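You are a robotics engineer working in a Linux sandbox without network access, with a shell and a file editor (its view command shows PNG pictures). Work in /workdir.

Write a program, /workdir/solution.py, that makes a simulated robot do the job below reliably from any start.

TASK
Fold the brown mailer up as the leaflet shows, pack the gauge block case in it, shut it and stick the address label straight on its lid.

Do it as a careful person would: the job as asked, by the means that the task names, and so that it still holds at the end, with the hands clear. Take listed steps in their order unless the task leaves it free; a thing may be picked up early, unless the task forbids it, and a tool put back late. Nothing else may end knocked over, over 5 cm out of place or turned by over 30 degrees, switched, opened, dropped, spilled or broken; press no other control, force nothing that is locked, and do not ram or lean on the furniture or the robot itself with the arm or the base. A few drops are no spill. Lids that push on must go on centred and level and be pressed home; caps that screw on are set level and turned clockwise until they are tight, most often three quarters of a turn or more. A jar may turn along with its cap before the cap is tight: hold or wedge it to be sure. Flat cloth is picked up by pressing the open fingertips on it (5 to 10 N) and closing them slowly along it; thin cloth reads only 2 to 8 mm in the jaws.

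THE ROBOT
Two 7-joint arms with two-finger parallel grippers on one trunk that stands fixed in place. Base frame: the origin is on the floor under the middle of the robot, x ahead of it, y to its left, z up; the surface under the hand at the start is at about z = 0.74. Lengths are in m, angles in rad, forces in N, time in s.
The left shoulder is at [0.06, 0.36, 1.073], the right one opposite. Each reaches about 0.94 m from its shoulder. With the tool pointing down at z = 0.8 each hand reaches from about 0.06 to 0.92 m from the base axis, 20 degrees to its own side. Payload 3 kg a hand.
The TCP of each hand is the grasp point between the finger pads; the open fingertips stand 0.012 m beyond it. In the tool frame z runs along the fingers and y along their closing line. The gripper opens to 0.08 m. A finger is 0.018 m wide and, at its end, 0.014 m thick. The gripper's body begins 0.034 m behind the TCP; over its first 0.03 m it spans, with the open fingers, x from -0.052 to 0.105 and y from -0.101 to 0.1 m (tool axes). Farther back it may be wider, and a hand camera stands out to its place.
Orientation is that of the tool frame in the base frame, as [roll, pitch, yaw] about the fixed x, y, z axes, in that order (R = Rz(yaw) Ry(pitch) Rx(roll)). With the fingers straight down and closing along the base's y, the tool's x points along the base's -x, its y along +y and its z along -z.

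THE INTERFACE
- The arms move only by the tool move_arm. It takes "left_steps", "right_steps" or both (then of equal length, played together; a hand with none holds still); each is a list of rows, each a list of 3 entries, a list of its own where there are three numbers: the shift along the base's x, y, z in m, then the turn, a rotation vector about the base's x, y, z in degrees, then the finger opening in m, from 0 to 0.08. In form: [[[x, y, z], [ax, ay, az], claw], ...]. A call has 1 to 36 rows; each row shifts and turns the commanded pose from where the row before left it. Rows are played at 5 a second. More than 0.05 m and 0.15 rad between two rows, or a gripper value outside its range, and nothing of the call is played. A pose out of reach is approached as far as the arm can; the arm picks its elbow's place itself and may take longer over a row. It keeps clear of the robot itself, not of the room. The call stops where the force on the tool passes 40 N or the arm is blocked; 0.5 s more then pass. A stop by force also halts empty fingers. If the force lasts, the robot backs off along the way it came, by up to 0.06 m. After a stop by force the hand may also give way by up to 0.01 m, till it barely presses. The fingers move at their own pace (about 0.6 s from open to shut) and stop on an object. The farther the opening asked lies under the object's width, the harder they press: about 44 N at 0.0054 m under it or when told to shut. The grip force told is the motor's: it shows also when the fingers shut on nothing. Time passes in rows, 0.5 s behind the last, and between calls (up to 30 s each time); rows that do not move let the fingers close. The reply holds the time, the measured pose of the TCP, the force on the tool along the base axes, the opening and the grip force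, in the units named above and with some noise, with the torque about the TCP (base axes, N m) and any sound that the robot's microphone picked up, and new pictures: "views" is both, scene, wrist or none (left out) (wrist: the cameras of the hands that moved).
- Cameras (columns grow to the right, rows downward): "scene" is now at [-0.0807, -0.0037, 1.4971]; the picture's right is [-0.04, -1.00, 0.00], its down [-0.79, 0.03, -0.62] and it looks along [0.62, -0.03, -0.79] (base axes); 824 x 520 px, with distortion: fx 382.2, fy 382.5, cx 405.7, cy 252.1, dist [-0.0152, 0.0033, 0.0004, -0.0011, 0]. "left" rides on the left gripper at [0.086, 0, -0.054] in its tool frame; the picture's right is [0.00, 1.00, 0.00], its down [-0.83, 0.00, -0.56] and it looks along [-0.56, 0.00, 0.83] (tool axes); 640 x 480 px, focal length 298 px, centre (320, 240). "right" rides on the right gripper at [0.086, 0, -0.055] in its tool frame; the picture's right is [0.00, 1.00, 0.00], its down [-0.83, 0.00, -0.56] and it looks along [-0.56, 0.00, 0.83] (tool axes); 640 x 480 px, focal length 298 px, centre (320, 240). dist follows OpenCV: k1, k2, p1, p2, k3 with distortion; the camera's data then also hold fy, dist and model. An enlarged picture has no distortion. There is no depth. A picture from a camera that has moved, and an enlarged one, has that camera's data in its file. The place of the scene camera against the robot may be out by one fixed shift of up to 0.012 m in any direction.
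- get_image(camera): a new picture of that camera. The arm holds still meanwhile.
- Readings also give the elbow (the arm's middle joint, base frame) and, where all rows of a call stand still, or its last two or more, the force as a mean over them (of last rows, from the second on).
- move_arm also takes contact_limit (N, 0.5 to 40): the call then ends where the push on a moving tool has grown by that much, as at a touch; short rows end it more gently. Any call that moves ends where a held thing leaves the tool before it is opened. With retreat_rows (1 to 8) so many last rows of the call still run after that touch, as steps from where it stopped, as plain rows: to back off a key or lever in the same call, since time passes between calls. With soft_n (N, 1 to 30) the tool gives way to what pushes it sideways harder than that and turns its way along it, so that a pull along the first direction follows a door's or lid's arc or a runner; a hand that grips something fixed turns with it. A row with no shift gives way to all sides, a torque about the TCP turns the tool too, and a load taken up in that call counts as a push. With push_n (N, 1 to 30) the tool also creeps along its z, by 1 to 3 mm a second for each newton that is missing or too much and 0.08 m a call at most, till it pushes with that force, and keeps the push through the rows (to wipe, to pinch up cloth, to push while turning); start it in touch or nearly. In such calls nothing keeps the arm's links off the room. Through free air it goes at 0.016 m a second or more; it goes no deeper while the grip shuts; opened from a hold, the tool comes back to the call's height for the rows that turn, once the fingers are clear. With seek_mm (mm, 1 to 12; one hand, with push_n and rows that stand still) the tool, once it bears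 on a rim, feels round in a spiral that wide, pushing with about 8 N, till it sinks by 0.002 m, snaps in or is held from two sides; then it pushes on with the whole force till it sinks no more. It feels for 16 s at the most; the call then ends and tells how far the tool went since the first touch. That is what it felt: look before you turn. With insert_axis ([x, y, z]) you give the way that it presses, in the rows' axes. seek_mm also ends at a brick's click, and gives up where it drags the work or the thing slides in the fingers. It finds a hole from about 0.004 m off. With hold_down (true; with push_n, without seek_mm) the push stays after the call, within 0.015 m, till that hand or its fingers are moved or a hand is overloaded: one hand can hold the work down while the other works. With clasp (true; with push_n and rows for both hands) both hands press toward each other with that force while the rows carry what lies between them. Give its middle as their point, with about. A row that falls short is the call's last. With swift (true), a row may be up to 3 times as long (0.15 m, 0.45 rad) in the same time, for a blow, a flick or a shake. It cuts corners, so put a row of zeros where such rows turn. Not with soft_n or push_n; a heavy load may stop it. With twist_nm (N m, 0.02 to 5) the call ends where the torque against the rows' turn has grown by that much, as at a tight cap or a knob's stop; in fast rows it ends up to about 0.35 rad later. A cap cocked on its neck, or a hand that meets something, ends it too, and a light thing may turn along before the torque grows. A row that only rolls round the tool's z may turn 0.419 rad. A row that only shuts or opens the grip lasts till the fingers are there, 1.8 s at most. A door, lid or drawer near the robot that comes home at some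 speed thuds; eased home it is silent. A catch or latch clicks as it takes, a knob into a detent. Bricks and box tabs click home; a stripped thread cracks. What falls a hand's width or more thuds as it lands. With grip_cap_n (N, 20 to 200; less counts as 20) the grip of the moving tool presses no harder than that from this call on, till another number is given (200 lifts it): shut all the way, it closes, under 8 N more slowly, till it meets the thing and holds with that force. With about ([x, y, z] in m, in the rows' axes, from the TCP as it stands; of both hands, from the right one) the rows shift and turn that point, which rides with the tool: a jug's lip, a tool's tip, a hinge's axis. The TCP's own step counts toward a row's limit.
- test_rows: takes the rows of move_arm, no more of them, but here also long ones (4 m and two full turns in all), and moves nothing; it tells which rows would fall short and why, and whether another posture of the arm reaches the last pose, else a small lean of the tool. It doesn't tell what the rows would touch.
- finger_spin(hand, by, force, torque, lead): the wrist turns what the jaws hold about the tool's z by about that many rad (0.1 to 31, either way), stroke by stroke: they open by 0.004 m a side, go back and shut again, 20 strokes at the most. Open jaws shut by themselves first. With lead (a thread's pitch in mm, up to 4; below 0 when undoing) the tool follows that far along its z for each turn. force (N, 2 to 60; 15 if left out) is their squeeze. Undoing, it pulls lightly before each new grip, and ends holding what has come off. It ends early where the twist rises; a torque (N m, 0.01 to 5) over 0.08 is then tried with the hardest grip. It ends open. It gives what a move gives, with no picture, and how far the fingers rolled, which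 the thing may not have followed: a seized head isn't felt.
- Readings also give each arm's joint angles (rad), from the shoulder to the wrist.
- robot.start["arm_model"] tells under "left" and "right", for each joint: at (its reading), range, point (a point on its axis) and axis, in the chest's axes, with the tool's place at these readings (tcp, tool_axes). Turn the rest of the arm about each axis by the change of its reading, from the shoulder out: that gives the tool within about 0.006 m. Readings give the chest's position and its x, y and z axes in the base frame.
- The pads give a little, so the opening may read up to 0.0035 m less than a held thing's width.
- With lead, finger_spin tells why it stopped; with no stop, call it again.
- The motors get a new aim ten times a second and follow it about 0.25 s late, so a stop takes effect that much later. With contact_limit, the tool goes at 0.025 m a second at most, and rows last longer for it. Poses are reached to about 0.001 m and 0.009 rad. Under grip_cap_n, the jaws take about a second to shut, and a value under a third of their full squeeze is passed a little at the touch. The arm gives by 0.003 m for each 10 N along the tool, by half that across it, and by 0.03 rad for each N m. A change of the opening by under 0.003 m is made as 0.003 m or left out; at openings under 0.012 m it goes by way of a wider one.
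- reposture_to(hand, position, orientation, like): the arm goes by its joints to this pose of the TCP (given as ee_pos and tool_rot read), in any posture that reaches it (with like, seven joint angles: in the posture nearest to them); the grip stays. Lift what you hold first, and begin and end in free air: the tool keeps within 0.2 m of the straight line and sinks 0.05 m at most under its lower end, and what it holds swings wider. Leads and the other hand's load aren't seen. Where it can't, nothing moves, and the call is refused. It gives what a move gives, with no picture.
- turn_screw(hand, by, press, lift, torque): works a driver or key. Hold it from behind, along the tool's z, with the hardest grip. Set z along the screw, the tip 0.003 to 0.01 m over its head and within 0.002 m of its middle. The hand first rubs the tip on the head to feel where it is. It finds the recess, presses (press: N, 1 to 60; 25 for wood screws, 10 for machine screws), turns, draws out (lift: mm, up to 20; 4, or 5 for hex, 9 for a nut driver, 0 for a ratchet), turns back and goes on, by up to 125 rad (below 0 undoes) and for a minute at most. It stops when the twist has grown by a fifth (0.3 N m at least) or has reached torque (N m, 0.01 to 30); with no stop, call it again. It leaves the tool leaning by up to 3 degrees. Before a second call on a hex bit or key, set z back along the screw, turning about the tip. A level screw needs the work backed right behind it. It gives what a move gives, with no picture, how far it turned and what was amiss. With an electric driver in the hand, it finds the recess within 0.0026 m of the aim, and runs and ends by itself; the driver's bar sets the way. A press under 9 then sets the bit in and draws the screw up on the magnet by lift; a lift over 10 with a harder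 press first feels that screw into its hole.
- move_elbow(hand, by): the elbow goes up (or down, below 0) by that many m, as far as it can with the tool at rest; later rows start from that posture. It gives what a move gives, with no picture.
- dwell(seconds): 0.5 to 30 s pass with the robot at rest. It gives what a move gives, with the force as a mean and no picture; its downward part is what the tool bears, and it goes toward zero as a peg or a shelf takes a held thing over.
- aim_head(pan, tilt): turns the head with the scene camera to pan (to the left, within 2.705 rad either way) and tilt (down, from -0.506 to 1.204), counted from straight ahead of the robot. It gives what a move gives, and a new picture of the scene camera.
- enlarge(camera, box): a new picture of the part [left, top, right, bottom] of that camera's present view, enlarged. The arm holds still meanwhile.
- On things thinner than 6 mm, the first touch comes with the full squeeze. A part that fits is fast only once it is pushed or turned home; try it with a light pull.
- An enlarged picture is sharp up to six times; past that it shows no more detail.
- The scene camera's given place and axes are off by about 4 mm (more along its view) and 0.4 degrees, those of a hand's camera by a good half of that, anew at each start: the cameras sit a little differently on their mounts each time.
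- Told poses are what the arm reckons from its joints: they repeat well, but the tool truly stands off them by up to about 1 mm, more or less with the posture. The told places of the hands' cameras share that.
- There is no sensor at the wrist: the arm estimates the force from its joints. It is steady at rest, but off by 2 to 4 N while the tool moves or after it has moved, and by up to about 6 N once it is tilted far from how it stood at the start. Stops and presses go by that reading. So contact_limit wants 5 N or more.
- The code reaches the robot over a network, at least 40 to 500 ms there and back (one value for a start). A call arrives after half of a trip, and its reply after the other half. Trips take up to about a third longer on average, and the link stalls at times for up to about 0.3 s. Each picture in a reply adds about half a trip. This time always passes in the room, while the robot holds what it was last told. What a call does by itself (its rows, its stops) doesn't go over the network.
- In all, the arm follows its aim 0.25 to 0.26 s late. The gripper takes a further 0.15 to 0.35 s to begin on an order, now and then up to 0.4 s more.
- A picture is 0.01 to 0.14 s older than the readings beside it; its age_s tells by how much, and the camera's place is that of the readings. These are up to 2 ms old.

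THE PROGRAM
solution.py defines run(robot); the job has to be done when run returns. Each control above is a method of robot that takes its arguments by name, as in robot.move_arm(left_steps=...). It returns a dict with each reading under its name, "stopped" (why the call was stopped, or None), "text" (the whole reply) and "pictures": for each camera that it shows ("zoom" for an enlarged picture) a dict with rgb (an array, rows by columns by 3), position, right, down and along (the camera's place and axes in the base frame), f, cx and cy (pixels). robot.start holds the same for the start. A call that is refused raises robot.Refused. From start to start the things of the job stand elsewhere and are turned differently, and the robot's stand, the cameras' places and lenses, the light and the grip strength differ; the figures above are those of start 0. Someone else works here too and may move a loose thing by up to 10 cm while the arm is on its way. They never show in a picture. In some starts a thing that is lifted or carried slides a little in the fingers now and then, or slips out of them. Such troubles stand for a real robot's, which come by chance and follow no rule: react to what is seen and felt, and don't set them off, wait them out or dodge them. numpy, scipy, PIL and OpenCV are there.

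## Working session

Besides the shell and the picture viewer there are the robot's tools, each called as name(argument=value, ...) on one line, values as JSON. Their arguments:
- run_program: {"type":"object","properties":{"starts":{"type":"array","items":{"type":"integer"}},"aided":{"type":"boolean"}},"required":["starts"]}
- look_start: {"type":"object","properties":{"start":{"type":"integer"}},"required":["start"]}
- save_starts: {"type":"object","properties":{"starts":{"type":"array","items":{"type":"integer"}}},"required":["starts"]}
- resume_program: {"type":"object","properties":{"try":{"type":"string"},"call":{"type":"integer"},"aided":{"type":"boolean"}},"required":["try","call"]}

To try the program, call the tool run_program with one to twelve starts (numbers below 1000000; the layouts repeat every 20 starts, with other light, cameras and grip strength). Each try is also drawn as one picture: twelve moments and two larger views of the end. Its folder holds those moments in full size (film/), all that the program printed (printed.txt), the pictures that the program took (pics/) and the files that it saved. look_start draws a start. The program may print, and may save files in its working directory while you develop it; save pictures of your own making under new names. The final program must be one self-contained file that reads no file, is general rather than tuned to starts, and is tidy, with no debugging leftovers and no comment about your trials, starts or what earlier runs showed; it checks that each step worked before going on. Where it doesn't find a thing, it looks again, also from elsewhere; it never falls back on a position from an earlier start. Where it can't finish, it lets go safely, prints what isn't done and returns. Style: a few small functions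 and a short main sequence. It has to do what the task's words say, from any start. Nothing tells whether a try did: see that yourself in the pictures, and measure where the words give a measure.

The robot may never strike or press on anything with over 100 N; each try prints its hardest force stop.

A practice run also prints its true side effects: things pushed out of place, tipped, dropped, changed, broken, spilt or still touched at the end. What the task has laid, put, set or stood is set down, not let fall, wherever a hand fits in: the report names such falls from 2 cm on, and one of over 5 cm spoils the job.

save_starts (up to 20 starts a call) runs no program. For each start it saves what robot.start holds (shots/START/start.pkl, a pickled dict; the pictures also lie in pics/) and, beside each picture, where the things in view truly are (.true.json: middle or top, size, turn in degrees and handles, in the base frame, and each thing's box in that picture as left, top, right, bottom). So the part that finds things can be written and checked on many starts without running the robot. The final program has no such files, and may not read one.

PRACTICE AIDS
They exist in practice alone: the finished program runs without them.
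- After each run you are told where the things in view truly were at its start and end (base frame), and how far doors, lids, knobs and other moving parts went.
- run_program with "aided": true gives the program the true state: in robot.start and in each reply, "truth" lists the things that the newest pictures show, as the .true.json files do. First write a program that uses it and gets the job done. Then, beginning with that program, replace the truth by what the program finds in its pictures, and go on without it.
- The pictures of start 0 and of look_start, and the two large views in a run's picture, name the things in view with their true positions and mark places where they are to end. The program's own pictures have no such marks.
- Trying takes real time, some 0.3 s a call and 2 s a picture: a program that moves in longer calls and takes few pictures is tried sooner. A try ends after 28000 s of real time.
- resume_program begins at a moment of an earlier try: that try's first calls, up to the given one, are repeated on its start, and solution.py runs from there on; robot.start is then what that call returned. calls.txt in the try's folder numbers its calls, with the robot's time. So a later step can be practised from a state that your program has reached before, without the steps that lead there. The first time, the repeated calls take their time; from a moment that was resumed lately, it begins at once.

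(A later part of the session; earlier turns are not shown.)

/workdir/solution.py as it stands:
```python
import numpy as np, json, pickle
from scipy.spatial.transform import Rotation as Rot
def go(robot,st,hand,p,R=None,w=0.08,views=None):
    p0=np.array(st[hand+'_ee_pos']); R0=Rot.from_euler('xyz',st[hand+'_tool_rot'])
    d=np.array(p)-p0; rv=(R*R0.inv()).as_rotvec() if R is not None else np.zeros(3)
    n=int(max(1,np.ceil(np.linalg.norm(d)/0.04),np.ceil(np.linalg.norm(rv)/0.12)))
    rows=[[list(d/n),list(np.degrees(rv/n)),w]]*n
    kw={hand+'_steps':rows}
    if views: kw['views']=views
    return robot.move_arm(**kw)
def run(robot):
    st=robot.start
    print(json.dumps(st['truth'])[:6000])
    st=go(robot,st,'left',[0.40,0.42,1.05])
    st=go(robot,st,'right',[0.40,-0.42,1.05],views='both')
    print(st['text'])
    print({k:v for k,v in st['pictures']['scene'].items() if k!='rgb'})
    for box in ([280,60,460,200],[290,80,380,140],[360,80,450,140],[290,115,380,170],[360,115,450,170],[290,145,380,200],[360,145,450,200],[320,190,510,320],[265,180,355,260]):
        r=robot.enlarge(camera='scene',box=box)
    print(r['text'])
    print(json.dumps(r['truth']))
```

run_program(starts=[0], aided=true)

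```text
start 0: the program ran to its end; ended at 9 s after 11 calls; force stops 0; side effects: none; picture: runs/002_start0/film.png
truly, at the start (base frame, m): brown mailer middle [0.465, -0.039, 0.741], turned -104.0 degrees; gauge block case middle [0.558, -0.265, 0.752], turned -106.0 degrees; brown mailer inside top [0.469, -0.04, 0.743], turned -104.0 degrees; address label middle [0.559, 0.198, 0.815], turned -59.0 degrees; label feeder middle [0.596, 0.221, 0.777], turned -59.0 degrees; brown mailer left inner wall middle [0.506, 0.124, 0.741], turned to 0.0 degrees (shut 90.0, open 0.0); brown mailer right wall top middle [0.43, -0.176, 0.741], turned to 0.0 degrees (shut 90.0, open 0.0); brown mailer right inner wall middle [0.424, -0.202, 0.741], turned to 0.0 degrees (shut 90.0, open 0.0); brown mailer right back ear middle [0.512, -0.162, 0.741], turned to 0.0 degrees (shut 90.0, open 0.0); brown mailer left wall top middle [0.499, 0.097, 0.741], turned to 0.0 degrees (shut 90.0, open 0.0); brown mailer right outer wall middle [0.437, -0.149, 0.741], turned to -0.0 degrees (shut 90.0, open 0.0); brown mailer left outer wall middle [0.492, 0.07, 0.741], turned to -0.0 degrees (shut 90.0, open 0.0); small round plug gauge middle [0.48, -0.407, 0.786], turned -90.0 degrees; brown mailer right lid wing middle [0.591, -0.169, 0.741], turned to 0.0 degrees (shut 90.0, open 0.0); brown mailer left back ear middle [0.564, 0.046, 0.741], turned to 0.0 degrees (shut 90.0, open 0.0); brown mailer right front ear middle [0.365, -0.125, 0.741], turned to -0.0 degrees (shut 90.0, open 0.0)
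truly, at the end (base frame, m): brown mailer middle [0.465, -0.039, 0.741], turned -104.0 degrees; gauge block case middle [0.558, -0.265, 0.752], turned -106.0 degrees; brown mailer inside top [0.469, -0.04, 0.743], turned -104.0 degrees; address label middle [0.559, 0.198, 0.815], turned -59.0 degrees; square plug gauge middle [0.424, -0.407, 0.786], turned -90.0 degrees; small round plug gauge middle [0.48, -0.407, 0.786], turned -90.0 degrees; triangle plug gauge middle [0.536, -0.407, 0.786], turned -90.0 degrees; gauge holder middle [0.508, -0.407, 0.748], turned -90.0 degrees; large round plug gauge middle [0.592, -0.407, 0.786], turned -90.0 degrees; valve block middle [0.498, -0.562, 0.753], turned -90.0 degrees; brown mailer right inner wall middle [0.424, -0.202, 0.741], turned to 0.0 degrees (shut 90.0, open 0.0); label feeder middle [0.596, 0.221, 0.777], turned -59.0 degrees; brown mailer right wall top middle [0.43, -0.176, 0.741], turned to 0.0 degrees (shut 90.0, open 0.0); brown mailer right outer wall middle [0.437, -0.149, 0.741], turned to -0.0 degrees (shut 90.0, open 0.0); brown mailer right back ear middle [0.512, -0.162, 0.741], turned to 0.0 degrees (shut 90.0, open 0.0); brown mailer right front ear middle [0.365, -0.125, 0.741], turned to -0.0 degrees (shut 90.0, open 0.0)
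truly, parts that move: brown mailer left inner wall turns from 90 (shut) to 0 (open) degrees: 0 at the start, 0 to 0 on the way, 0 at the end; brown mailer right wall top turns from 90 (shut) to 0 (open) degrees: 0 at the start, 0 to 0 on the way, 0 at the end; brown mailer right inner wall turns from 90 (shut) to 0 (open) degrees: 0 at the start, 0 to 0 on the way, 0 at the end; brown mailer right back ear turns from 90 (shut) to 0 (open) degrees: 0 at the start, 0 to 0 on the way, 0 at the end; brown mailer left wall top turns from 90 (shut) to 0 (open) degrees: 0 at the start, 0 to 0 on the way, 0 at the end; brown mailer right outer wall turns from 90 (shut) to 0 (open) degrees: -0 at the start, -0 to -0 on the way, -0 at the end; brown mailer left outer wall turns from 90 (shut) to 0 (open) degrees: -0 at the start, -0 to -0 on the way, -0 at the end; brown mailer right lid wing turns from 90 (shut) to 0 (open) degrees: 0 at the start, 0 to 0 on the way, 0 at the end
block case", "centre": [0.558, -0.265, 0.752], "size": [0.135, 0.052, 0.024], "yaw": -106.0, "tilt": 0, "foot_top_z": [0.74, 0.764]}, {"name": "brown mailer inside", "top": [0.469, -0.04, 0.743], "size": [0.132, 0.078], "yaw": -104.0}, {"name": "address label", "centre": [0.559, 0.198, 0.815], "size": [0.06, 0.08, 0.0], "yaw": -59.0, "tilt": 0, "foot_top_z": [0.815, 0.816]}, {"name": "square plug gauge", "centre": [0.424, -0.407, 0.786], "size": [0.023, 0.023, 0.082], "yaw": -90.0, "tilt": 0, "foot_top_z": [0.745, 0.827]}, {"name": "small round plug gauge", "centre": [0.48, -0.407, 0.786], "size": [0.023, 0.023, 0.082], "yaw": -90.0, "tilt": 0, "foot_top_z": [0.745, 0.827]}, {"name": "triangle plug gauge", "centre": [0.536, -0.407, 0.786], "size": [0.023, 0.023, 0.082], "yaw": -90.0, "tilt": 0, "foot_top_z":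 [0.745, 0.827]}, {"name": "gauge holder", "centre": [0.508, -0.407, 0.748], "size": [0.05, 0.224, 0.016], "yaw": -90.0, "tilt": 0, "foot_top_z": [0.74, 0.756]}, {"name": "large round plug gauge", "centre": [0.592, -0.407, 0.786], "size": [0.023, 0.023, 0.082], "yaw": -90.0, "tilt": 0, "foot_top_z": [0.745, 0.827]}, {"name": "valve block", "centre": [0.498, -0.562, 0.753], "size": [0.184, 0.092, 0.026], "yaw": -90.0, "tilt": 0, "foot_top_z": [0.74, 0.766]}, {"name": "brown mailer right inner wall", "centre": [0.424, -0.202, 0.741], "handles": [[0.42, -0.218, 0.741]], "moves": "turns", "axis": [-0.97, 0.24, 0.0], "pivot": [0.429, -0.179, 0.741], "now": 0.0, "shut_open": [90.0, 0.0]}, {"name": "label feeder", "centre": [0.596, 0.221, 0.777], "size": [0.12, 0.118, 0.075], "yaw": -59.0, "tilt": 0, "foot_top_z": [0.74, 0.815]}, {"name": "brown mailer right wall top", "centre": [0.43, -0.176, 0.741], "moves": "turns", "axis": [-0.97, 0.24, 0.0], "pivot": [0.431, -0.172, 0.741], "now": 0.0, "shut_open": [90.0, 0.0]}, {"name": "brown mailer right outer wall", "centre": [0.437, -0.149, 0.741], "moves": "turns", "axis": [-0.97, 0.24, 0.0], "pivot": [0.443, -0.125, 0.741], "now": -0.0, "shut_open": [90.0, 0.0]}, {"name": "brown mailer right back ear", "centre": [0.512, -0.162, 0.741], "handles": [[0.504, -0.179, 0.741]], "moves": "turns", "axis": [-0.97, 0.24, 0.0], "pivot": [0.519, -0.141, 0.741], "now": 0.0, "shut_open": [90.0, 0.0]}, {"name": "brown mailer right front ear", "centre": [0.365, -0.125, 0.741], "handles": [[0.364, -0.143, 0.741]], "moves": "turns", "axis": [-0.97, 0.24, 0.0], "pivot": [0.369, -0.103, 0.741], "now": -0.0, "shut_open": [90.0, 0.0]}]
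```

```bash
cd /workdir; ls -R runs/002_start0; cat runs/002_start0/calls.txt; tail -c 7000 runs/002_start0/printed.txt | head -c 3000
```

```text
runs/002_start0:
calls.txt
film
film.png
pics
printed.txt
solution.py

runs/002_start0/film:
00_0s.png
01_0s.png
02_0s.png
03_5s.png
04_5s.png
05_5s.png
06_5s.png
07_5s.png
08_5s.png
09_9s.png
10_9s.png
11_9s.png

runs/002_start0/pics:
000_left.json
000_left.png
000_right.json
000_right.png
000_scene.json
000_scene.png
002_right.json
002_right.png
002_scene.json
002_scene.png
003_zoom.json
003_zoom.png
004_zoom.json
004_zoom.png
005_zoom.json
005_zoom.png
006_zoom.json
006_zoom.png
007_zoom.json
007_zoom.png
008_zoom.json
008_zoom.png
009_zoom.json
009_zoom.png
010_zoom.json
010_zoom.png
011_zoom.json
011_zoom.png
1 2.9 s move_arm
2 4.9 s move_arm
3 5.5 s enlarge
4 5.9 s enlarge
5 6.4 s enlarge
6 6.8 s enlarge
7 7.3 s enlarge
8 7.7 s enlarge
9 8.2 s enlarge
10 8.7 s enlarge
11 9.1 s enlarge
[{"name": "brown mailer", "centre": [0.465, -0.039, 0.741], "size": [0.176, 0.105, 0.003], "yaw": -104.0, "tilt": 0, "foot_top_z": [0.74, 0.743]}, {"name": "gauge block case", "centre": [0.558, -0.265, 0.752], "size": [0.135, 0.052, 0.024], "yaw": -106.0, "tilt": 0, "foot_top_z": [0.74, 0.764]}, {"name": "brown mailer inside", "top": [0.469, -0.04, 0.743], "size": [0.132, 0.078], "yaw": -104.0}, {"name": "address label", "centre": [0.559, 0.198, 0.815], "size": [0.06, 0.08, 0.0], "yaw": -59.0, "tilt": 0, "foot_top_z": [0.815, 0.816]}, {"name": "label feeder", "centre": [0.596, 0.221, 0.777], "size": [0.12, 0.118, 0.075], "yaw": -59.0, "tilt": 0, "foot_top_z": [0.74, 0.815]}, {"name": "brown mailer left inner wall", "centre": [0.506, 0.124, 0.741], "handles": [[0.51, 0.139, 0.741]], "moves": "turns", "axis": [0.97, -0.24, 0.0], "pivot": [0.5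, 0.1, 0.741], "now": 0.0, "shut_open": [90.0, 0.0]}, {"name": "brown mailer right wall top", "centre": [0.43, -0.176, 0.741], "moves": "turns", "axis": [-0.97, 0.24, 0.0], "pivot": [0.431, -0.172, 0.741], "now": 0.0, "shut_open": [90.0, 0.0]}, {"name": "brown mailer right inner wall", "centre": [0.424, -0.202, 0.741], "handles": [[0.42, -0.218, 0.741]], "moves": "turns", "axis": [-0.97, 0.24, 0.0], "pivot": [0.429, -0.179, 0.741], "now": 0.0, "shut_open": [90.0, 0.0]}, {"name": "brown mailer right back ear", "centre": [0.512, -0.162, 0.741], "handles": [[0.504, -0.179, 0.741]], "moves": "turns", "axis": [-0.97, 0.24, 0.0], "pivot": [0.519, -0.141, 0.741], "now": 0.0, "shut_open": [90.0, 0.0]}, {"name": "brown mailer left wall top", "centre": [0.499, 0.097, 0.741], "moves": "turns", "axis": [0.97, -0.24, 0.0], "pivot": [0.498, 0.094, 0.741], "now": 0.0, "shut_open": [90.0, 0.0]}, {"name": "brown mailer right outer wall", "centre": [0.437, -0.149, 0.741], "moves": "turns", "axis": [-0.97, 0.24, 0.0], "pivot": [0.443, -0.125, 0.741], "now": -0.0, "shut_open": [90.0, 0.0]}, {"name": "brown mailer left outer wall", "centre": [0.492, 0.07, 0.741], "moves": "turns", "axis": [0.97, -0.24, 0.0], "pivot": [0.486, 0.046, 0.741], "now": -0.0, "shut_open": [90.0, 0.0]}, {"name": "small round plug gauge", "centre": [0.48, -0.407, 0.786], "size": [0.023, 0.023, 0.082], "yaw": -90.0, "tilt": 0, "foot_top_z": [0.745, 0.827]}, {"name": "brown mailer right lid wing", "centre": [0.591, -0.169, 0.741], "handles": [[0.598, -0.185, 0.741]], "moves": "turns", "axis": [-0.97, 0.24, 0.0], "pivot": [0.592, -0.151, 0.741], "now": 0.0, "shut_open": [90.0, 0.0]}, {"name": "brown mailer left back ear", "centre": [0.564, 0.046, 0.741], "handles": [[0.565, 0.065, 0.741]], "moves": "turns", "axis": [0.97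, -0.24, 0.0], "pivot": [0.561, 0.024, 0.741], "now": 0.0, "shut_open": [90.0, 0.0]}, {"name": "brown mailer right front ear", "centre": [0.365, -0.125, 0.741], "handles": [[0.364, -0.143, 0.741]], "moves": "turns", "axis": [-0.97, 0.24, 0.0], "pivot": [0.369, -0.103, 0.741], "now": -0.0, "shut_open": [90.0, 0.0]}]
clock: 4.9
left_ee_pos: [0.40
```

View /workdir/runs/002_start0/film.png

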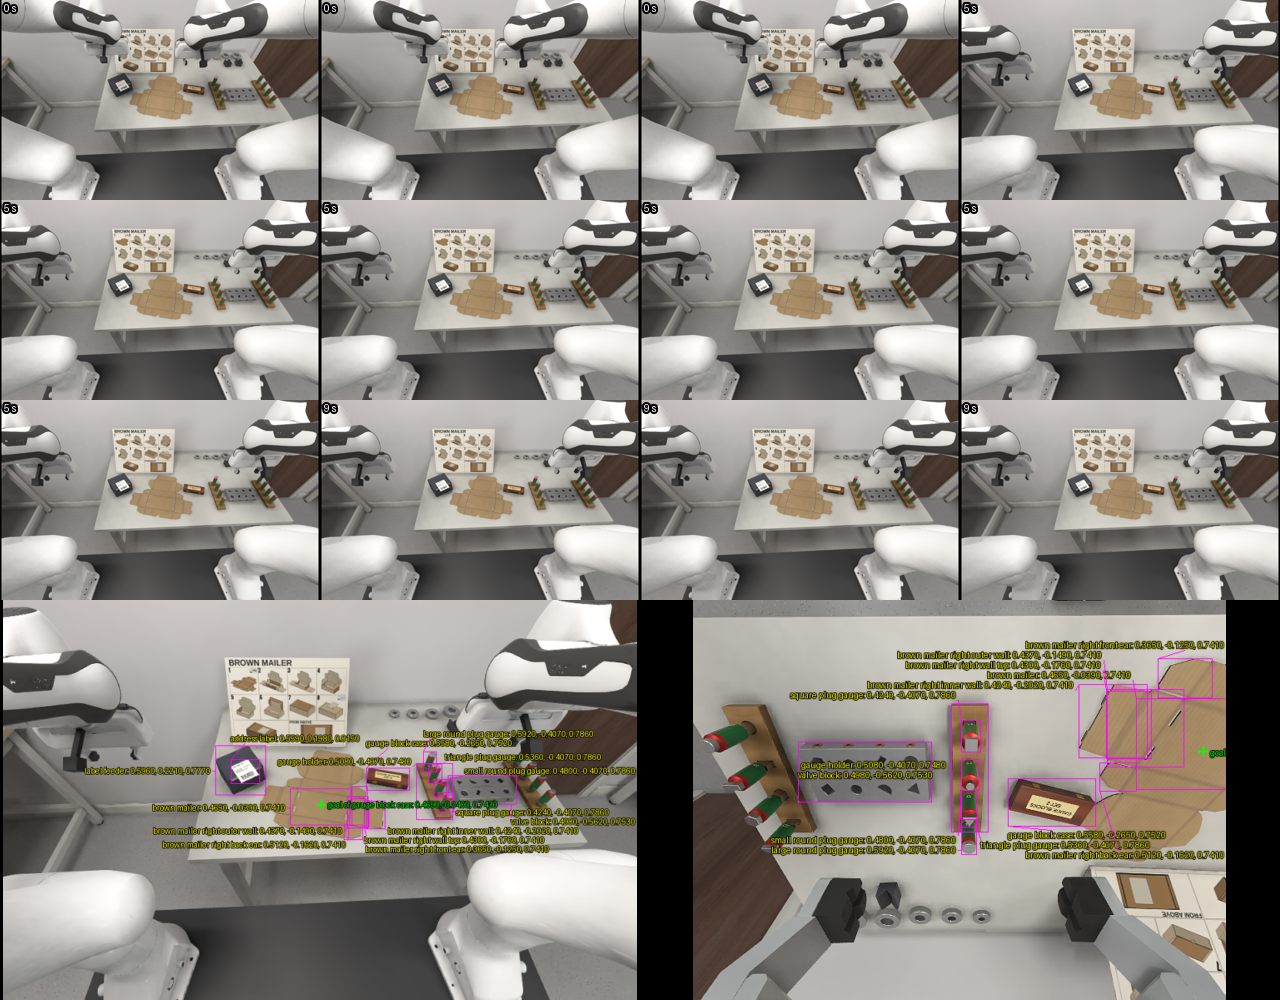

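View /workdir/runs/002_start0/pics/003_zoom.png

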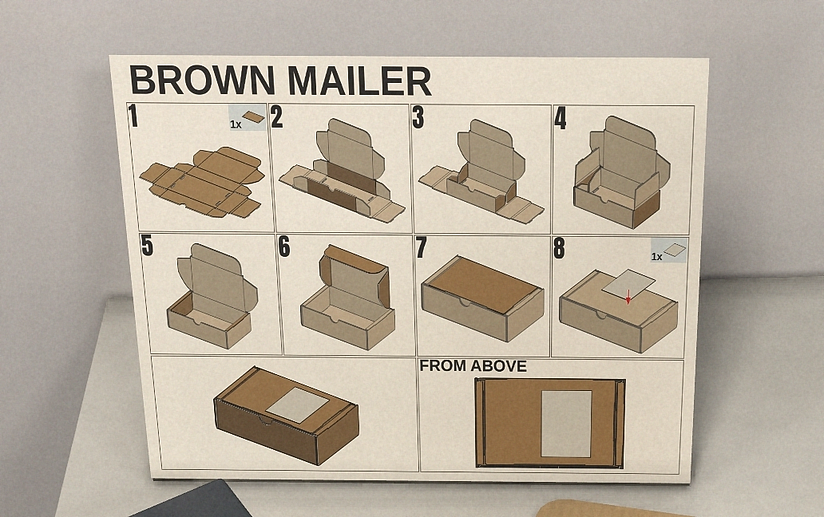

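View /workdir/runs/002_start0/pics/004_zoom.png

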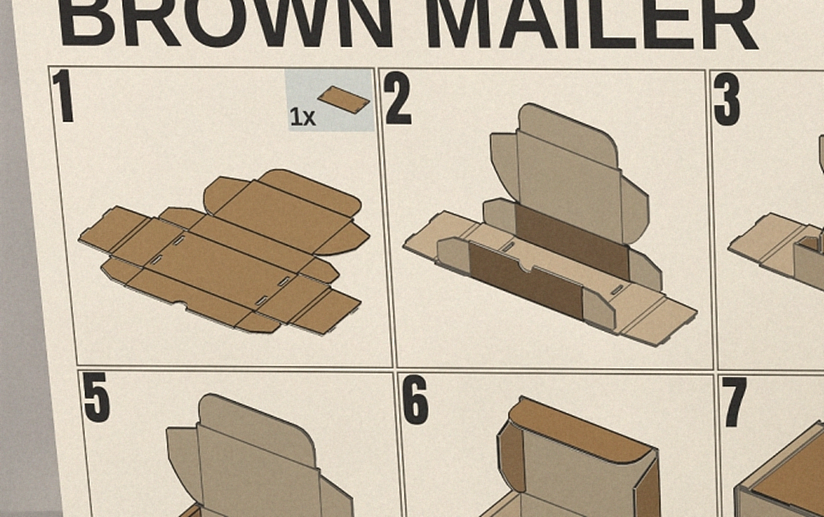

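View /workdir/runs/002_start0/pics/005_zoom.png

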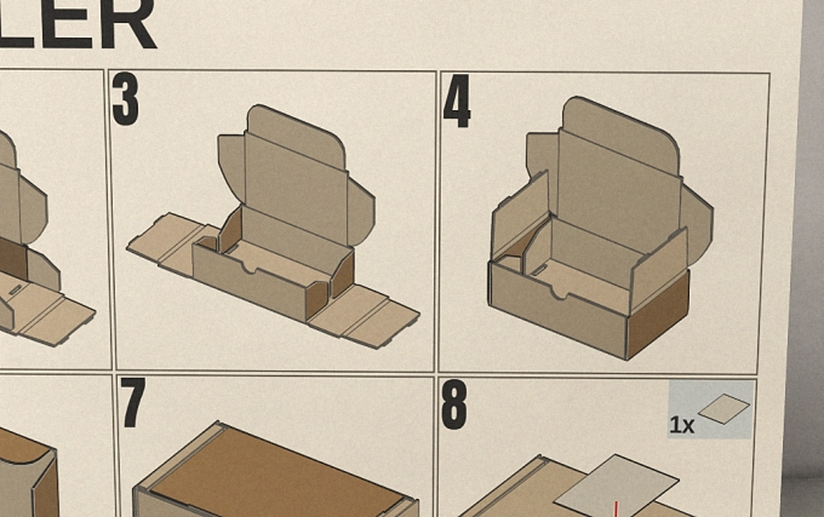

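View /workdir/runs/002_start0/pics/010_zoom.png

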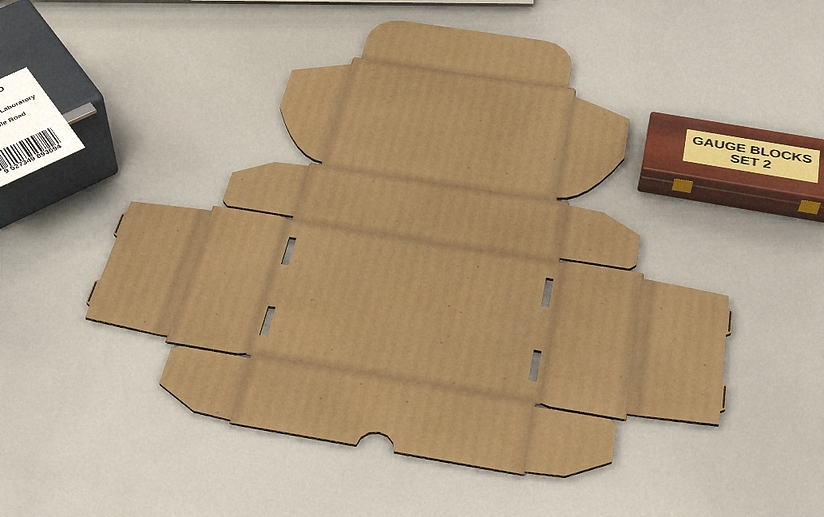

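View /workdir/runs/002_start0/pics/011_zoom.png

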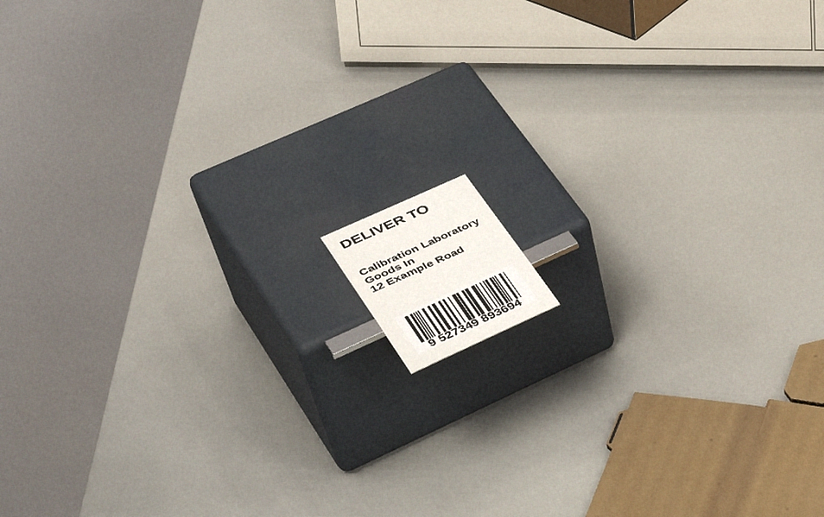

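```bash
cd /workdir; cat > dev/list2.py <<'E'
import json,glob,pickle,numpy as np,collections
D=collections.defaultdict(list)
for s in range(20):
    T={}
    for c in ['scene','left','right']:
        for t in json.load(open(f'shots/{s}/pics/000_{c}.true.json'))['things']:
            T[t['name']]=t
    m=T['brown mailer']; a=np.radians(m['yaw']); R=np.array([[np.cos(a),np.sin(a),0],[-np.sin(a),np.cos(a),0],[0,0,1]]); c=np.array(m['centre'])
    for k,t in T.items():
        if 'moves' in t:
            D[k].append(np.concatenate([R@(np.array(t['centre'])-c),R@(np.array(t['pivot'])-c),R@np.array(t['axis']),R@(np.array(t.get('handles',[c])[0])-c)]))
np.set_printoptions(precision=4,suppress=True,linewidth=200)
for k,v in sorted(D.items()): print(k,len(v),np.mean(v,0))
E
python3 dev/list2.py; cat runs/002_start0/pics/010_zoom.json; python3 -c "
import cv2,scipy,numpy;print(cv2.__version__,scipy.__version__,numpy.__version__)"; pip list 2>/dev/null; which gcc g++ cc
```

```text
brown mailer back wall 3 [ 0.0006  0.0769  0.      0.0002  0.0525  0.      1.0031 -0.002   0.      0.      0.      0.    ]
brown mailer front wall 4 [-0.0004 -0.077   0.     -0.0005 -0.0528  0.     -1.0033  0.0016  0.      0.      0.      0.    ]
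brown mailer left back ear 13 [-0.1075  0.0757  0.     -0.0847  0.0778  0.      0.0012  1.0006  0.     -0.1255  0.0719  0.    ]
brown mailer left front ear 6 [-0.1078 -0.0756  0.     -0.0853 -0.0776  0.      0.0017  1.0003  0.     -0.1258 -0.0717  0.    ]
brown mailer left inner wall 15 [-0.1682  0.0002  0.     -0.1441  0.0001  0.      0.0016  1.0002  0.     -0.1845  0.0002  0.    ]
brown mailer left lid wing 8 [-0.0942  0.1538  0.     -0.0767  0.1509  0.      0.0017  1.0012  0.     -0.1086  0.1651  0.    ]
brown mailer left outer wall 12 [-0.1131  0.0001  0.     -0.0882 -0.      0.      0.0014  1.0001  0.      0.      0.      0.    ]
brown mailer left wall top 14 [-0.1409  0.      0.     -0.1374  0.0001  0.      0.0022  1.0002  0.      0.      0.      0.    ]
brown mailer lid 4 [0.0003 0.1521 0.     0.     0.1013 0.     1.0031 0.0007 0.     0.     0.     0.    ]
brown mailer right back ear 12 [ 0.1077  0.0752  0.      0.085   0.0773  0.     -0.0022 -1.0004  0.      0.1255  0.0712  0.    ]
brown mailer right front ear 7 [ 0.1075 -0.0758  0.      0.0849 -0.0779  0.      0.0009 -1.0017  0.      0.1253 -0.0719  0.    ]
brown mailer right inner wall 15 [ 0.168  -0.0004  0.      0.144  -0.0004  0.     -0.0014 -1.0011  0.      0.1843 -0.0004  0.    ]
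brown mailer right lid wing 10 [ 0.095   0.1531  0.      0.0776  0.1504  0.     -0.0027 -1.0008  0.      0.1097  0.1645  0.    ]
brown mailer right outer wall 12 [ 0.1129 -0.0002  0.      0.0882 -0.0005  0.     -0.0015 -1.0014  0.      0.      0.      0.    ]
brown mailer right wall top 15 [ 0.1407 -0.0001  0.      0.1372 -0.0002  0.     -0.0009 -1.0012  0.      0.      0.      0.    ]
brown mailer tuck flap 3 [ 0.0008  0.2242  0.      0.0005  0.203   0.      1.0042 -0.001   0.      0.0009  0.2374  0.    ]
{"position": [-0.0807, -0.0037, 1.4971], "right": [-0.0435, -0.9991, 0.0], "down": [-0.7867, 0.0343, -0.6164], "along": [0.6158, -0.0268, -0.7874], "f": 1518.7, "cx": 374.5, "cy": 247.1, "age_s": 0.038}4.12.0 1.16.1 2.3.5which: no gcc in (/usr/local/sbin:/usr/local/bin:/usr/sbin:/usr/bin:/sbin:/bin)
which: no g++ in (/usr/local/sbin:/usr/local/bin:/usr/sbin:/usr/bin:/sbin:/bin)
which: no cc in (/usr/local/sbin:/usr/local/bin:/usr/sbin:/usr/bin:/sbin:/bin)
```

View /workdir/runs/002_start0/pics/009_zoom.png

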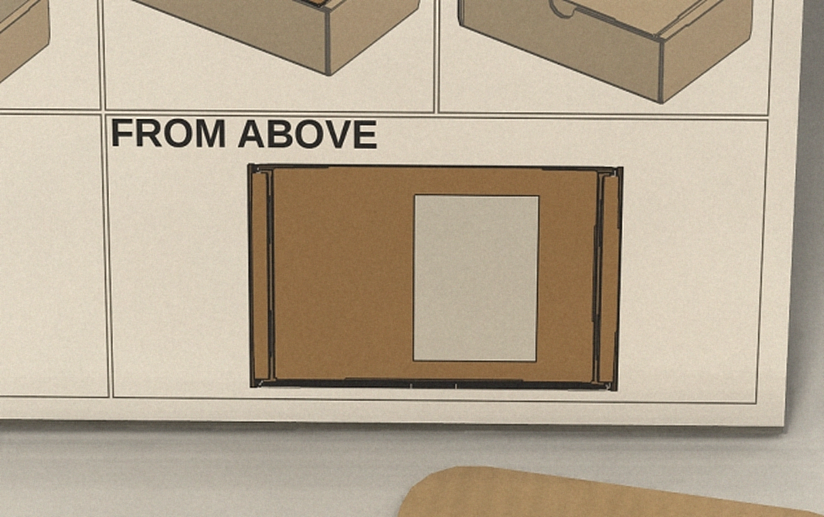

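View /workdir/runs/002_start0/pics/006_zoom.png

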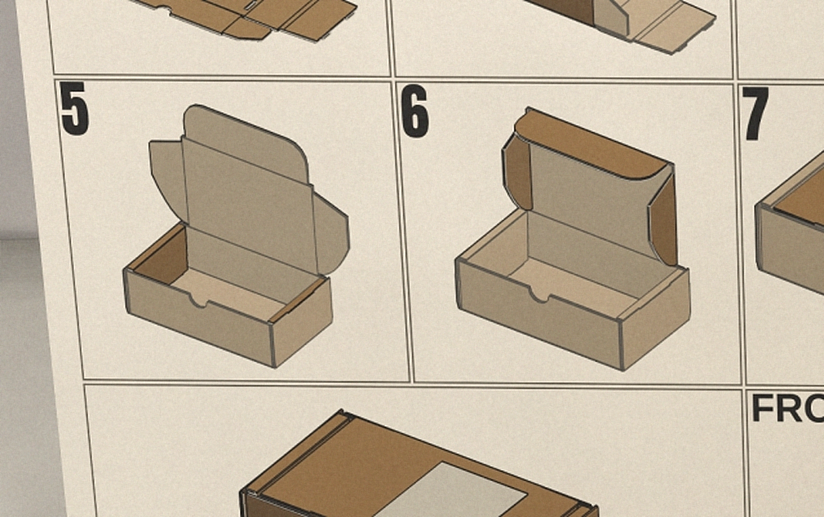

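```bash
cd /workdir; cat > dev/lib.py <<'E'
import numpy as np, json, pickle, cv2, time
from scipy.spatial.transform import Rotation as Rot
np.set_printoptions(precision=4,suppress=True,linewidth=200)
def Rz(d): return Rot.from_euler('z',d,degrees=True)
def Ry(d): return Rot.from_euler('y',d,degrees=True)
def Rx(d): return Rot.from_euler('x',d,degrees=True)
DOWN=Rot.from_euler('xyz',[np.pi,0,np.pi])
def axes(z,y):
    z=np.array(z,float);z/=np.linalg.norm(z);y=np.array(y,float);y-=z*(y@z);y/=np.linalg.norm(y)
    return Rot.from_matrix(np.c_[np.cross(y,z),y,z])
class Bot:
    def __init__(s,robot):
        s.r=robot; s.st=robot.start; s.T={}; s.cmd={}; s.w={}
        for h in ('left','right'):
            s.sync(h); s.w[h]=s.st[h+'_gripper_width']
            if s.w[h]<0.003: s.w[h]=0.0
            s.w[h]=min(s.w[h],0.08)
        s.note(s.st)
    def pose(s,h): return np.array(s.st[h+'_ee_pos']),Rot.from_euler('xyz',s.st[h+'_tool_rot'])
    def sync(s,h): s.cmd[h]=s.pose(h)
    def note(s,st):
        if 'left_ee_pos' in st: s.st=st
        for t in st.get('truth') or []: s.T[t['name']]=t
        return st
    def rows(s,h,way,v,wr=0.12):
        p0,R0=s.cmd[h]; w=s.w[h]; out=[]
        for p,R,wn in way:
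            p=p0 if p is None else np.array(p,float); R=R0 if R is None else R; w=w if wn is None else wn
            d=p-p0; rv=(R*R0.inv()).as_rotvec()
            n=int(max(1,np.ceil(np.linalg.norm(d)/v-1e-6),np.ceil(np.linalg.norm(rv)/wr-1e-6)))
            out+=[[list(map(float,d/n)),list(map(float,np.degrees(rv/n))),float(w)]]*n
            p0,R0=p,R
        return out,(p0,R0),w
    def move(s,left=None,right=None,v=0.04,views=None,**kw):
        rows={};end={}
        for h,way in (('left',left),('right',right)):
            if way is None: continue
            if isinstance(way,tuple): way=[way]
            way=[tuple(x)+(None,)*(3-len(x)) for x in way]
            rows[h],end[h],s.w[h]=s.rows(h,way,v)
        n=max(map(len,rows.values()))
        for h in rows: rows[h]=rows[h]+[[[0,0,0],[0,0,0],float(s.w[h])]]*(n-len(rows[h]))
        for i in range(0,n,36):
            a={h+'_steps':r[i:i+36] for h,r in rows.items()}
            if views and i+36>=n: a['views']=views
            st=s.note(s.r.move_arm(**a,**kw))
            if st['stopped']:
                print('STOPPED',st['stopped'])
                for h in rows: s.sync(h)
                return st
        for h in rows:
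            s.cmd[h]=end[h]
            if 'push_n' in kw or 'soft_n' in kw: s.sync(h)
            p,R=s.pose(h); e=p-end[h][0]; a=np.degrees((R*end[h][1].inv()).magnitude())
            if np.linalg.norm(e)>0.004 or a>2: print('OFF',h,e,a)
        return st
    def show(s,tag=''):
        for h in ('left','right'):
            print(tag,h,np.array(s.st[h+'_ee_pos']),'F',s.st[h+'_contact_force'],'w',s.st[h+'_gripper_width'],'q',s.st[h+'_joint angles'])
    def px(s,P,cam):
        d=np.array(P)-cam['position']; z=d@cam['along']
        return np.array([cam['cx']+cam['f']*(d@cam['right'])/z,cam['cy']+cam['f']*(d@cam['down'])/z])
    def zoom(s,P,r,camera='scene'):
        if camera=='scene':
            cam=getattr(s,'scene',None) or s.r.start['pictures'].get('scene')
            if cam is None: cam=s.note(s.r.get_image(camera='scene'))['pictures']['scene']
            s.scene=cam
        else:
            p,R=s.pose(camera)
            cam=dict(position=p+R.apply([0.086,0,-0.0545]),right=R.apply([0,1,0]),down=R.apply([-.8274,0,-.5616]),along=R.apply([-.5616,0,.8274]),f=298.2,cx=320,cy=240)
        W,H=(824,520) if camera=='scene' else (640,480)
        u=s.px(P,cam); k=min(cam['f']*r/np.linalg.norm(np.array(P)-cam['position']),H/2-1); kw=k*W/H
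        u=np.clip(u,[kw,k],[W-kw,H-k])
        return s.note(s.r.enlarge(camera=camera,box=[int(u[0]-kw),int(u[1]-k),int(u[0]+kw),int(u[1]+k)]))
    def angles(s,tag=''):
        print(tag,{t['name'][13:]:t['now'] for t in s.st.get('truth',[]) if 'now' in t},[(t['centre'],t['yaw'],t['tilt']) for t in s.st.get('truth',[]) if t['name']=='brown mailer'])
E
cat > dev/mk.sh <<'E'
#!/bin/bash
cd /workdir; cat dev/lib.py - > solution.py
E
chmod +x dev/mk.sh
dev/mk.sh <<'E'
def run(robot):
    b=Bot(robot)
    # camera straight down over the blank
    R=Ry(34.2)*DOWN
    cam=np.array([0.53,-0.055,1.10])
    b.move(left=([0.45,0.42,1.05],),right=(cam-R.apply([0.086,0,-0.0545]),R),views='wrist')
    b.show()
    for (u,v) in [(200,160),(320,160),(440,160),(240,260),(400,260),(240,350),(400,350)]:
        robot.enlarge(camera='right',box=[u-96,v-72,u+96,v+72])
    # fingers of the left hand seen by the right camera
    b.move(right=([0.40,-0.25,1.0],DOWN))
    Rl=DOWN
    Rr=axes([0,0.8274,-0.5616],[1,0,0])
    print(Rr.as_matrix())
    if Rr.apply([-.5616,0,.8274])[1]<0.9: Rr=axes([0,0.8274,0.5616],[1,0,0])
    print(Rr.apply([-.5616,0,.8274]))
    Rr=axes([0,0.8274,-0.5616],[-1,0,0]) if Rr.apply([0,0,1])[2]>0 else Rr
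    print(Rr.apply([-.5616,0,.8274]))
    b.move(left=([0.5,0.2,1.0],Rl),right=(np.array([0.5,-0.15,0.99])-Rr.apply([0.086,0,-0.0545]),Rr),views='both')
    b.show()
    for w in (0.08,0.0):
        for yaw in (0,-90):
            b.move(left=([0.5,0.2,1.0],Rz(yaw)*DOWN,w))
            b.zoom([0.5,0.2,1.04],0.13,'right')
            b.zoom([0.5,0.2,1.01],0.05,'right')
            b.show()
E
```

```text
(no output)
```

run_program(starts=[0], aided=true)

```text
start 0: the program ran to its end; ended at 29 s after 22 calls; force stops 0; side effects: none; picture: runs/003_start0/film.png
truly, at the start (base frame, m): brown mailer middle [0.465, -0.039, 0.741], turned -104.0 degrees; gauge block case middle [0.558, -0.265, 0.752], turned -106.0 degrees; brown mailer inside top [0.469, -0.04, 0.743], turned -104.0 degrees; address label middle [0.559, 0.198, 0.815], turned -59.0 degrees; label feeder middle [0.596, 0.221, 0.777], turned -59.0 degrees; brown mailer left inner wall middle [0.506, 0.124, 0.741], turned to 0.0 degrees (shut 90.0, open 0.0); brown mailer right wall top middle [0.43, -0.176, 0.741], turned to 0.0 degrees (shut 90.0, open 0.0); brown mailer right inner wall middle [0.424, -0.202, 0.741], turned to 0.0 degrees (shut 90.0, open 0.0); brown mailer right back ear middle [0.512, -0.162, 0.741], turned to 0.0 degrees (shut 90.0, open 0.0); brown mailer left wall top middle [0.499, 0.097, 0.741], turned to 0.0 degrees (shut 90.0, open 0.0); brown mailer right outer wall middle [0.437, -0.149, 0.741], turned to -0.0 degrees (shut 90.0, open 0.0); brown mailer left outer wall middle [0.492, 0.07, 0.741], turned to -0.0 degrees (shut 90.0, open 0.0); small round plug gauge middle [0.48, -0.407, 0.786], turned -90.0 degrees; brown mailer right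 lid wing middle [0.591, -0.169, 0.741], turned to 0.0 degrees (shut 90.0, open 0.0); brown mailer left back ear middle [0.564, 0.046, 0.741], turned to 0.0 degrees (shut 90.0, open 0.0); brown mailer right front ear middle [0.365, -0.125, 0.741], turned to -0.0 degrees (shut 90.0, open 0.0)
truly, at the end (base frame, m): brown mailer middle [0.465, -0.039, 0.741], turned -104.0 degrees; gauge block case middle [0.558, -0.265, 0.752], turned -106.0 degrees; brown mailer inside top [0.469, -0.04, 0.743], turned -104.0 degrees; address label middle [0.559, 0.198, 0.815], turned -59.0 degrees; label feeder middle [0.596, 0.221, 0.777], turned -59.0 degrees; brown mailer left inner wall middle [0.506, 0.124, 0.741], turned to 0.0 degrees (shut 90.0, open 0.0); brown mailer left wall top middle [0.499, 0.097, 0.741], turned to 0.0 degrees (shut 90.0, open 0.0); brown mailer left outer wall middle [0.492, 0.07, 0.741], turned to -0.0 degrees (shut 90.0, open 0.0); brown mailer back wall middle [0.54, -0.058, 0.741], turned to -0.0 degrees (shut 90.0, open 0.0); brown mailer left front ear middle [0.418, 0.083, 0.741], turned to -0.0 degrees (shut 90.0, open 0.0); brown mailer left back ear middle [0.564, 0.046, 0.741], turned to 0.0 degrees (shut 90.0, open 0.0); brown mailer right back ear middle [0.512, -0.162, 0.741], turned to 0.0 degrees (shut 90.0, open 0.0); brown mailer right outer wall middle [0.437, -0.149, 0.741], turned to -0.0 degrees (shut 90.0, open 0.0); brown mailer lid middle [0.613, -0.077, 0.741], turned to -0.0 degrees (shut 90.0, open 0.0); brown mailer front wall middle [0.39, -0.021, 0.741], turned to 0.0 degrees (shut 90.0, open 0.0); brown mailer right wall top middle [0.43, -0.176, 0.741], turned to 0.0 degrees (shut 90.0, open 0.0)
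truly, parts that move: brown mailer left inner wall turns from 90 (shut) to 0 (open) degrees: 0 at the start, 0 to 0 on the way, 0 at the end; brown mailer right wall top turns from 90 (shut) to 0 (open) degrees: 0 at the start, 0 to 0 on the way, 0 at the end; brown mailer right inner wall turns from 90 (shut) to 0 (open) degrees: 0 at the start, 0 to 0 on the way, 0 at the end; brown mailer right back ear turns from 90 (shut) to 0 (open) degrees: 0 at the start, 0 to 0 on the way, 0 at the end; brown mailer left wall top turns from 90 (shut) to 0 (open) degrees: 0 at the start, 0 to 0 on the way, 0 at the end; brown mailer right outer wall turns from 90 (shut) to 0 (open) degrees: -0 at the start, -0 to -0 on the way, -0 at the end; brown mailer left outer wall turns from 90 (shut) to 0 (open) degrees: -0 at the start, -0 to -0 on the way, -0 at the end; brown mailer right lid wing turns from 90 (shut) to 0 (open) degrees: 0 at the start, 0 to 0 on the way, 0 at the end
 left [0.4505 0.4192 1.0495] F [0.1, 0.3, 0.7] w 0.08 q [0.007, -0.449, -0.15, 2.583, -0.077, 1.004, -0.087]
 right [ 0.5705 -0.0558  1.0069] F [0.7, 1.7, -0.3] w 0.08 q [0.281, 0.559, 0.218, 1.431, 0.157, 1.693, 0.475]
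[[ 0.      1.      0.    ]
 [ 0.5616  0.      0.8274]
 [ 0.8274  0.     -0.5616]]
[0. 1. 0.]
[ 0.  1. -0.]
 left [0.4992 0.2003 0.9995] F [1.0, 0.7, 2.1] w 0.08 q [0.204, -0.147, 0.143, 2.435, 0.028, 0.85, 0.328]
 right [ 0.5004 -0.0577  1.0307] F [0.6, 0.1, 0.8] w 0.08 q [1.148, -0.077, -0.73, 2.398, 1.306, 0.848, -2.119]
 left [0.4992 0.2002 0.9996] F [0.7, 0.6, 2.1] w 0.08 q [0.204, -0.145, 0.143, 2.435, 0.028, 0.852, 0.328]
 right [ 0.5003 -0.0577  1.0307] F [0.5, 0.2, 0.8] w 0.08 q [1.148, -0.077, -0.73, 2.398, 1.306, 0.848, -2.119]
 left [0.4992 0.2001 0.9999] F [-2.0, 0.8, 1.3] w 0.08 q [0.312, -0.143, 0.038, 2.431, 0.007, 0.855, -1.229]
 right [ 0.5004 -0.0577  1.0307] F [0.6, 0.1, 0.8] w 0.08 q [1.148, -0.077, -0.73, 2.398, 1.306, 0.848, -2.119]
 left [0.4993 0.2002 0.9998] F [1.4, 0.6, 1.0] w 0.0 q [0.199, -0.147, 0.15, 2.435, 0.03, 0.85, 0.33]
 right [ 0.5003 -0.0576  1.0307] F [0.6, 0.1, 0.8] w 0.08 q [1.148, -0.077, -0.73, 2.398, 1.306, 0.848, -2.119]
 left [0.4996 0.1996 1.0002] F [1.2, 0.3, 0.8] w 0.0 q [0.305, -0.143, 0.044, 2.429, 0.01, 0.857, -1.23]
 right [ 0.5003 -0.0577  1.0307] F [0.6, 0.1, 0.8] w 0.08 q [1.148, -0.077, -0.73, 2.398, 1.306, 0.848, -2.119]
```

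```bash
cd /workdir; ls runs/003_start0/pics/*.png; cat > dev/mont.py <<'E'
import sys,glob,cv2,numpy as np,os
def mont(files,out,cols=None,w=None):
    ims=[cv2.imread(f) for f in files]
    n=len(ims); cols=cols or (1 if n==1 else 2 if n<=4 else 3 if n<=9 else 4)
    w=w or min(824,1800//cols)
    ims=[cv2.resize(i,(w,int(i.shape[0]*w/i.shape[1])),interpolation=cv2.INTER_AREA) for i in ims]
    h=max(i.shape[0] for i in ims)
    W=np.zeros((h*((n+cols-1)//cols),w*cols,3),np.uint8)
    for k,(i,f) in enumerate(zip(ims,files)):
        cv2.putText(i,os.path.basename(f)[:-4],(3,14),0,0.5,(0,0,255),1,cv2.LINE_AA)
        W[k//cols*h:k//cols*h+i.shape[0],k%cols*w:k%cols*w+w]=i
    cv2.imwrite(out,W)
if __name__=='__main__':
    # mont.py run pattern [from to] [cols] [w]
    run=sys.argv[1]
    d=sorted(glob.glob('/workdir/runs/*'),key=os.path.getmtime)[-1] if run=='last' else glob.glob(f'/workdir/runs/{int(run):03d}_*')[0]
    f=sorted(glob.glob(f'{d}/pics/*{sys.argv[2]}*.png'))
    if len(sys.argv)>4: f=[x for x in f if int(sys.argv[3])<=int(os.path.basename(x).split('_')[0])<=int(sys.argv[4])]
    mont(f,'/workdir/dev/m.png',*map(int,sys.argv[5:])); print(d,len(f))
E
python3 dev/mont.py 3 zoom 10 30 4 480
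cat > dev/rect.py <<'E'
import cv2,json,numpy as np,glob
def load(f):
    c=json.load(open(f[:-4]+'.json')); c['rgb']=cv2.imread(f)[:,:,::-1].copy(); return c
def proj(c,P):
    d=P-np.array(c['position']); z=d@np.array(c['along'])
    x=d@np.array(c['right'])/z; y=d@np.array(c['down'])/z
    if 'dist' in c:
        k1,k2,p1,p2,k3=c['dist']; r=x*x+y*y; g=1+k1*r+k2*r*r+k3*r**3
        x,y=x*g+2*p1*x*y+p2*(r+2*x*x),y*g+p1*(r+2*y*y)+2*p2*x*y
    return np.stack([c['cx']+c['f']*x,c['cy']+c.get('fy',c['f'])*y],-1)
if __name__=='__main__':
    a=np.radians(-104); ex=np.array([np.cos(a),np.sin(a),0]); ey=np.array([-np.sin(a),np.cos(a),0])
    X,Y=np.meshgrid(np.arange(-0.21,0.21,0.00025),np.arange(0.26,-0.12,-0.00025))
    P=np.array([0.465,-0.039,0.7425])+X[...,None]*ex+Y[...,None]*ey
    out=np.zeros(X.shape+(3,),np.uint8)
    for f in ['runs/003_start0/pics/001_right.png']+sorted(glob.glob('runs/003_start0/pics/00[2-8]_zoom.png')):
        c=load(f); u=proj(c,P).astype(np.float32)-0.5
        im=cv2.remap(c['rgb'],u[...,0],u[...,1],cv2.INTER_CUBIC); m=(u[...,0]>3)&(u[...,0]<636)&(u[...,1]>3)&(u[...,1]<476)
        out[m]=im[m]
    cv2.imwrite('dev/blank_raw.png',out[:,:,::-1])
    for x in range(-200,210,20):
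        cv2.line(out,((x+210)*4,0),((x+210)*4,2000),(0,0,255),1); cv2.putText(out,str(x),((x+210)*4+2,14),0,0.5,(255,0,0),1)
    for y in range(-100,260,20):
        cv2.line(out,(0,(260-y)*4),(2000,(260-y)*4),(0,0,255),1); cv2.putText(out,str(y),(2,(260-y)*4-2),0,0.5,(255,0,0),1)
    cv2.imwrite('dev/blank.png',out[:,:,::-1])
E
python3 dev/rect.py
```

```text
runs/003_start0/pics/000_left.png
runs/003_start0/pics/000_right.png
runs/003_start0/pics/000_scene.png
runs/003_start0/pics/001_left.png
runs/003_start0/pics/001_right.png
runs/003_start0/pics/002_zoom.png
runs/003_start0/pics/003_zoom.png
runs/003_start0/pics/004_zoom.png
runs/003_start0/pics/005_zoom.png
runs/003_start0/pics/006_zoom.png
runs/003_start0/pics/008_zoom.png
runs/003_start0/pics/009_zoom.png
runs/003_start0/pics/011_left.png
runs/003_start0/pics/011_right.png
runs/003_start0/pics/011_scene.png
runs/003_start0/pics/013_zoom.png
runs/003_start0/pics/014_zoom.png
runs/003_start0/pics/017_zoom.png
runs/003_start0/pics/018_zoom.png
runs/003_start0/pics/020_zoom.png
runs/003_start0/pics/021_zoom.png
runs/003_start0/pics/024_zoom.png
runs/003_start0/pics/025_zoom.png
/workdir/runs/003_start0 8
```

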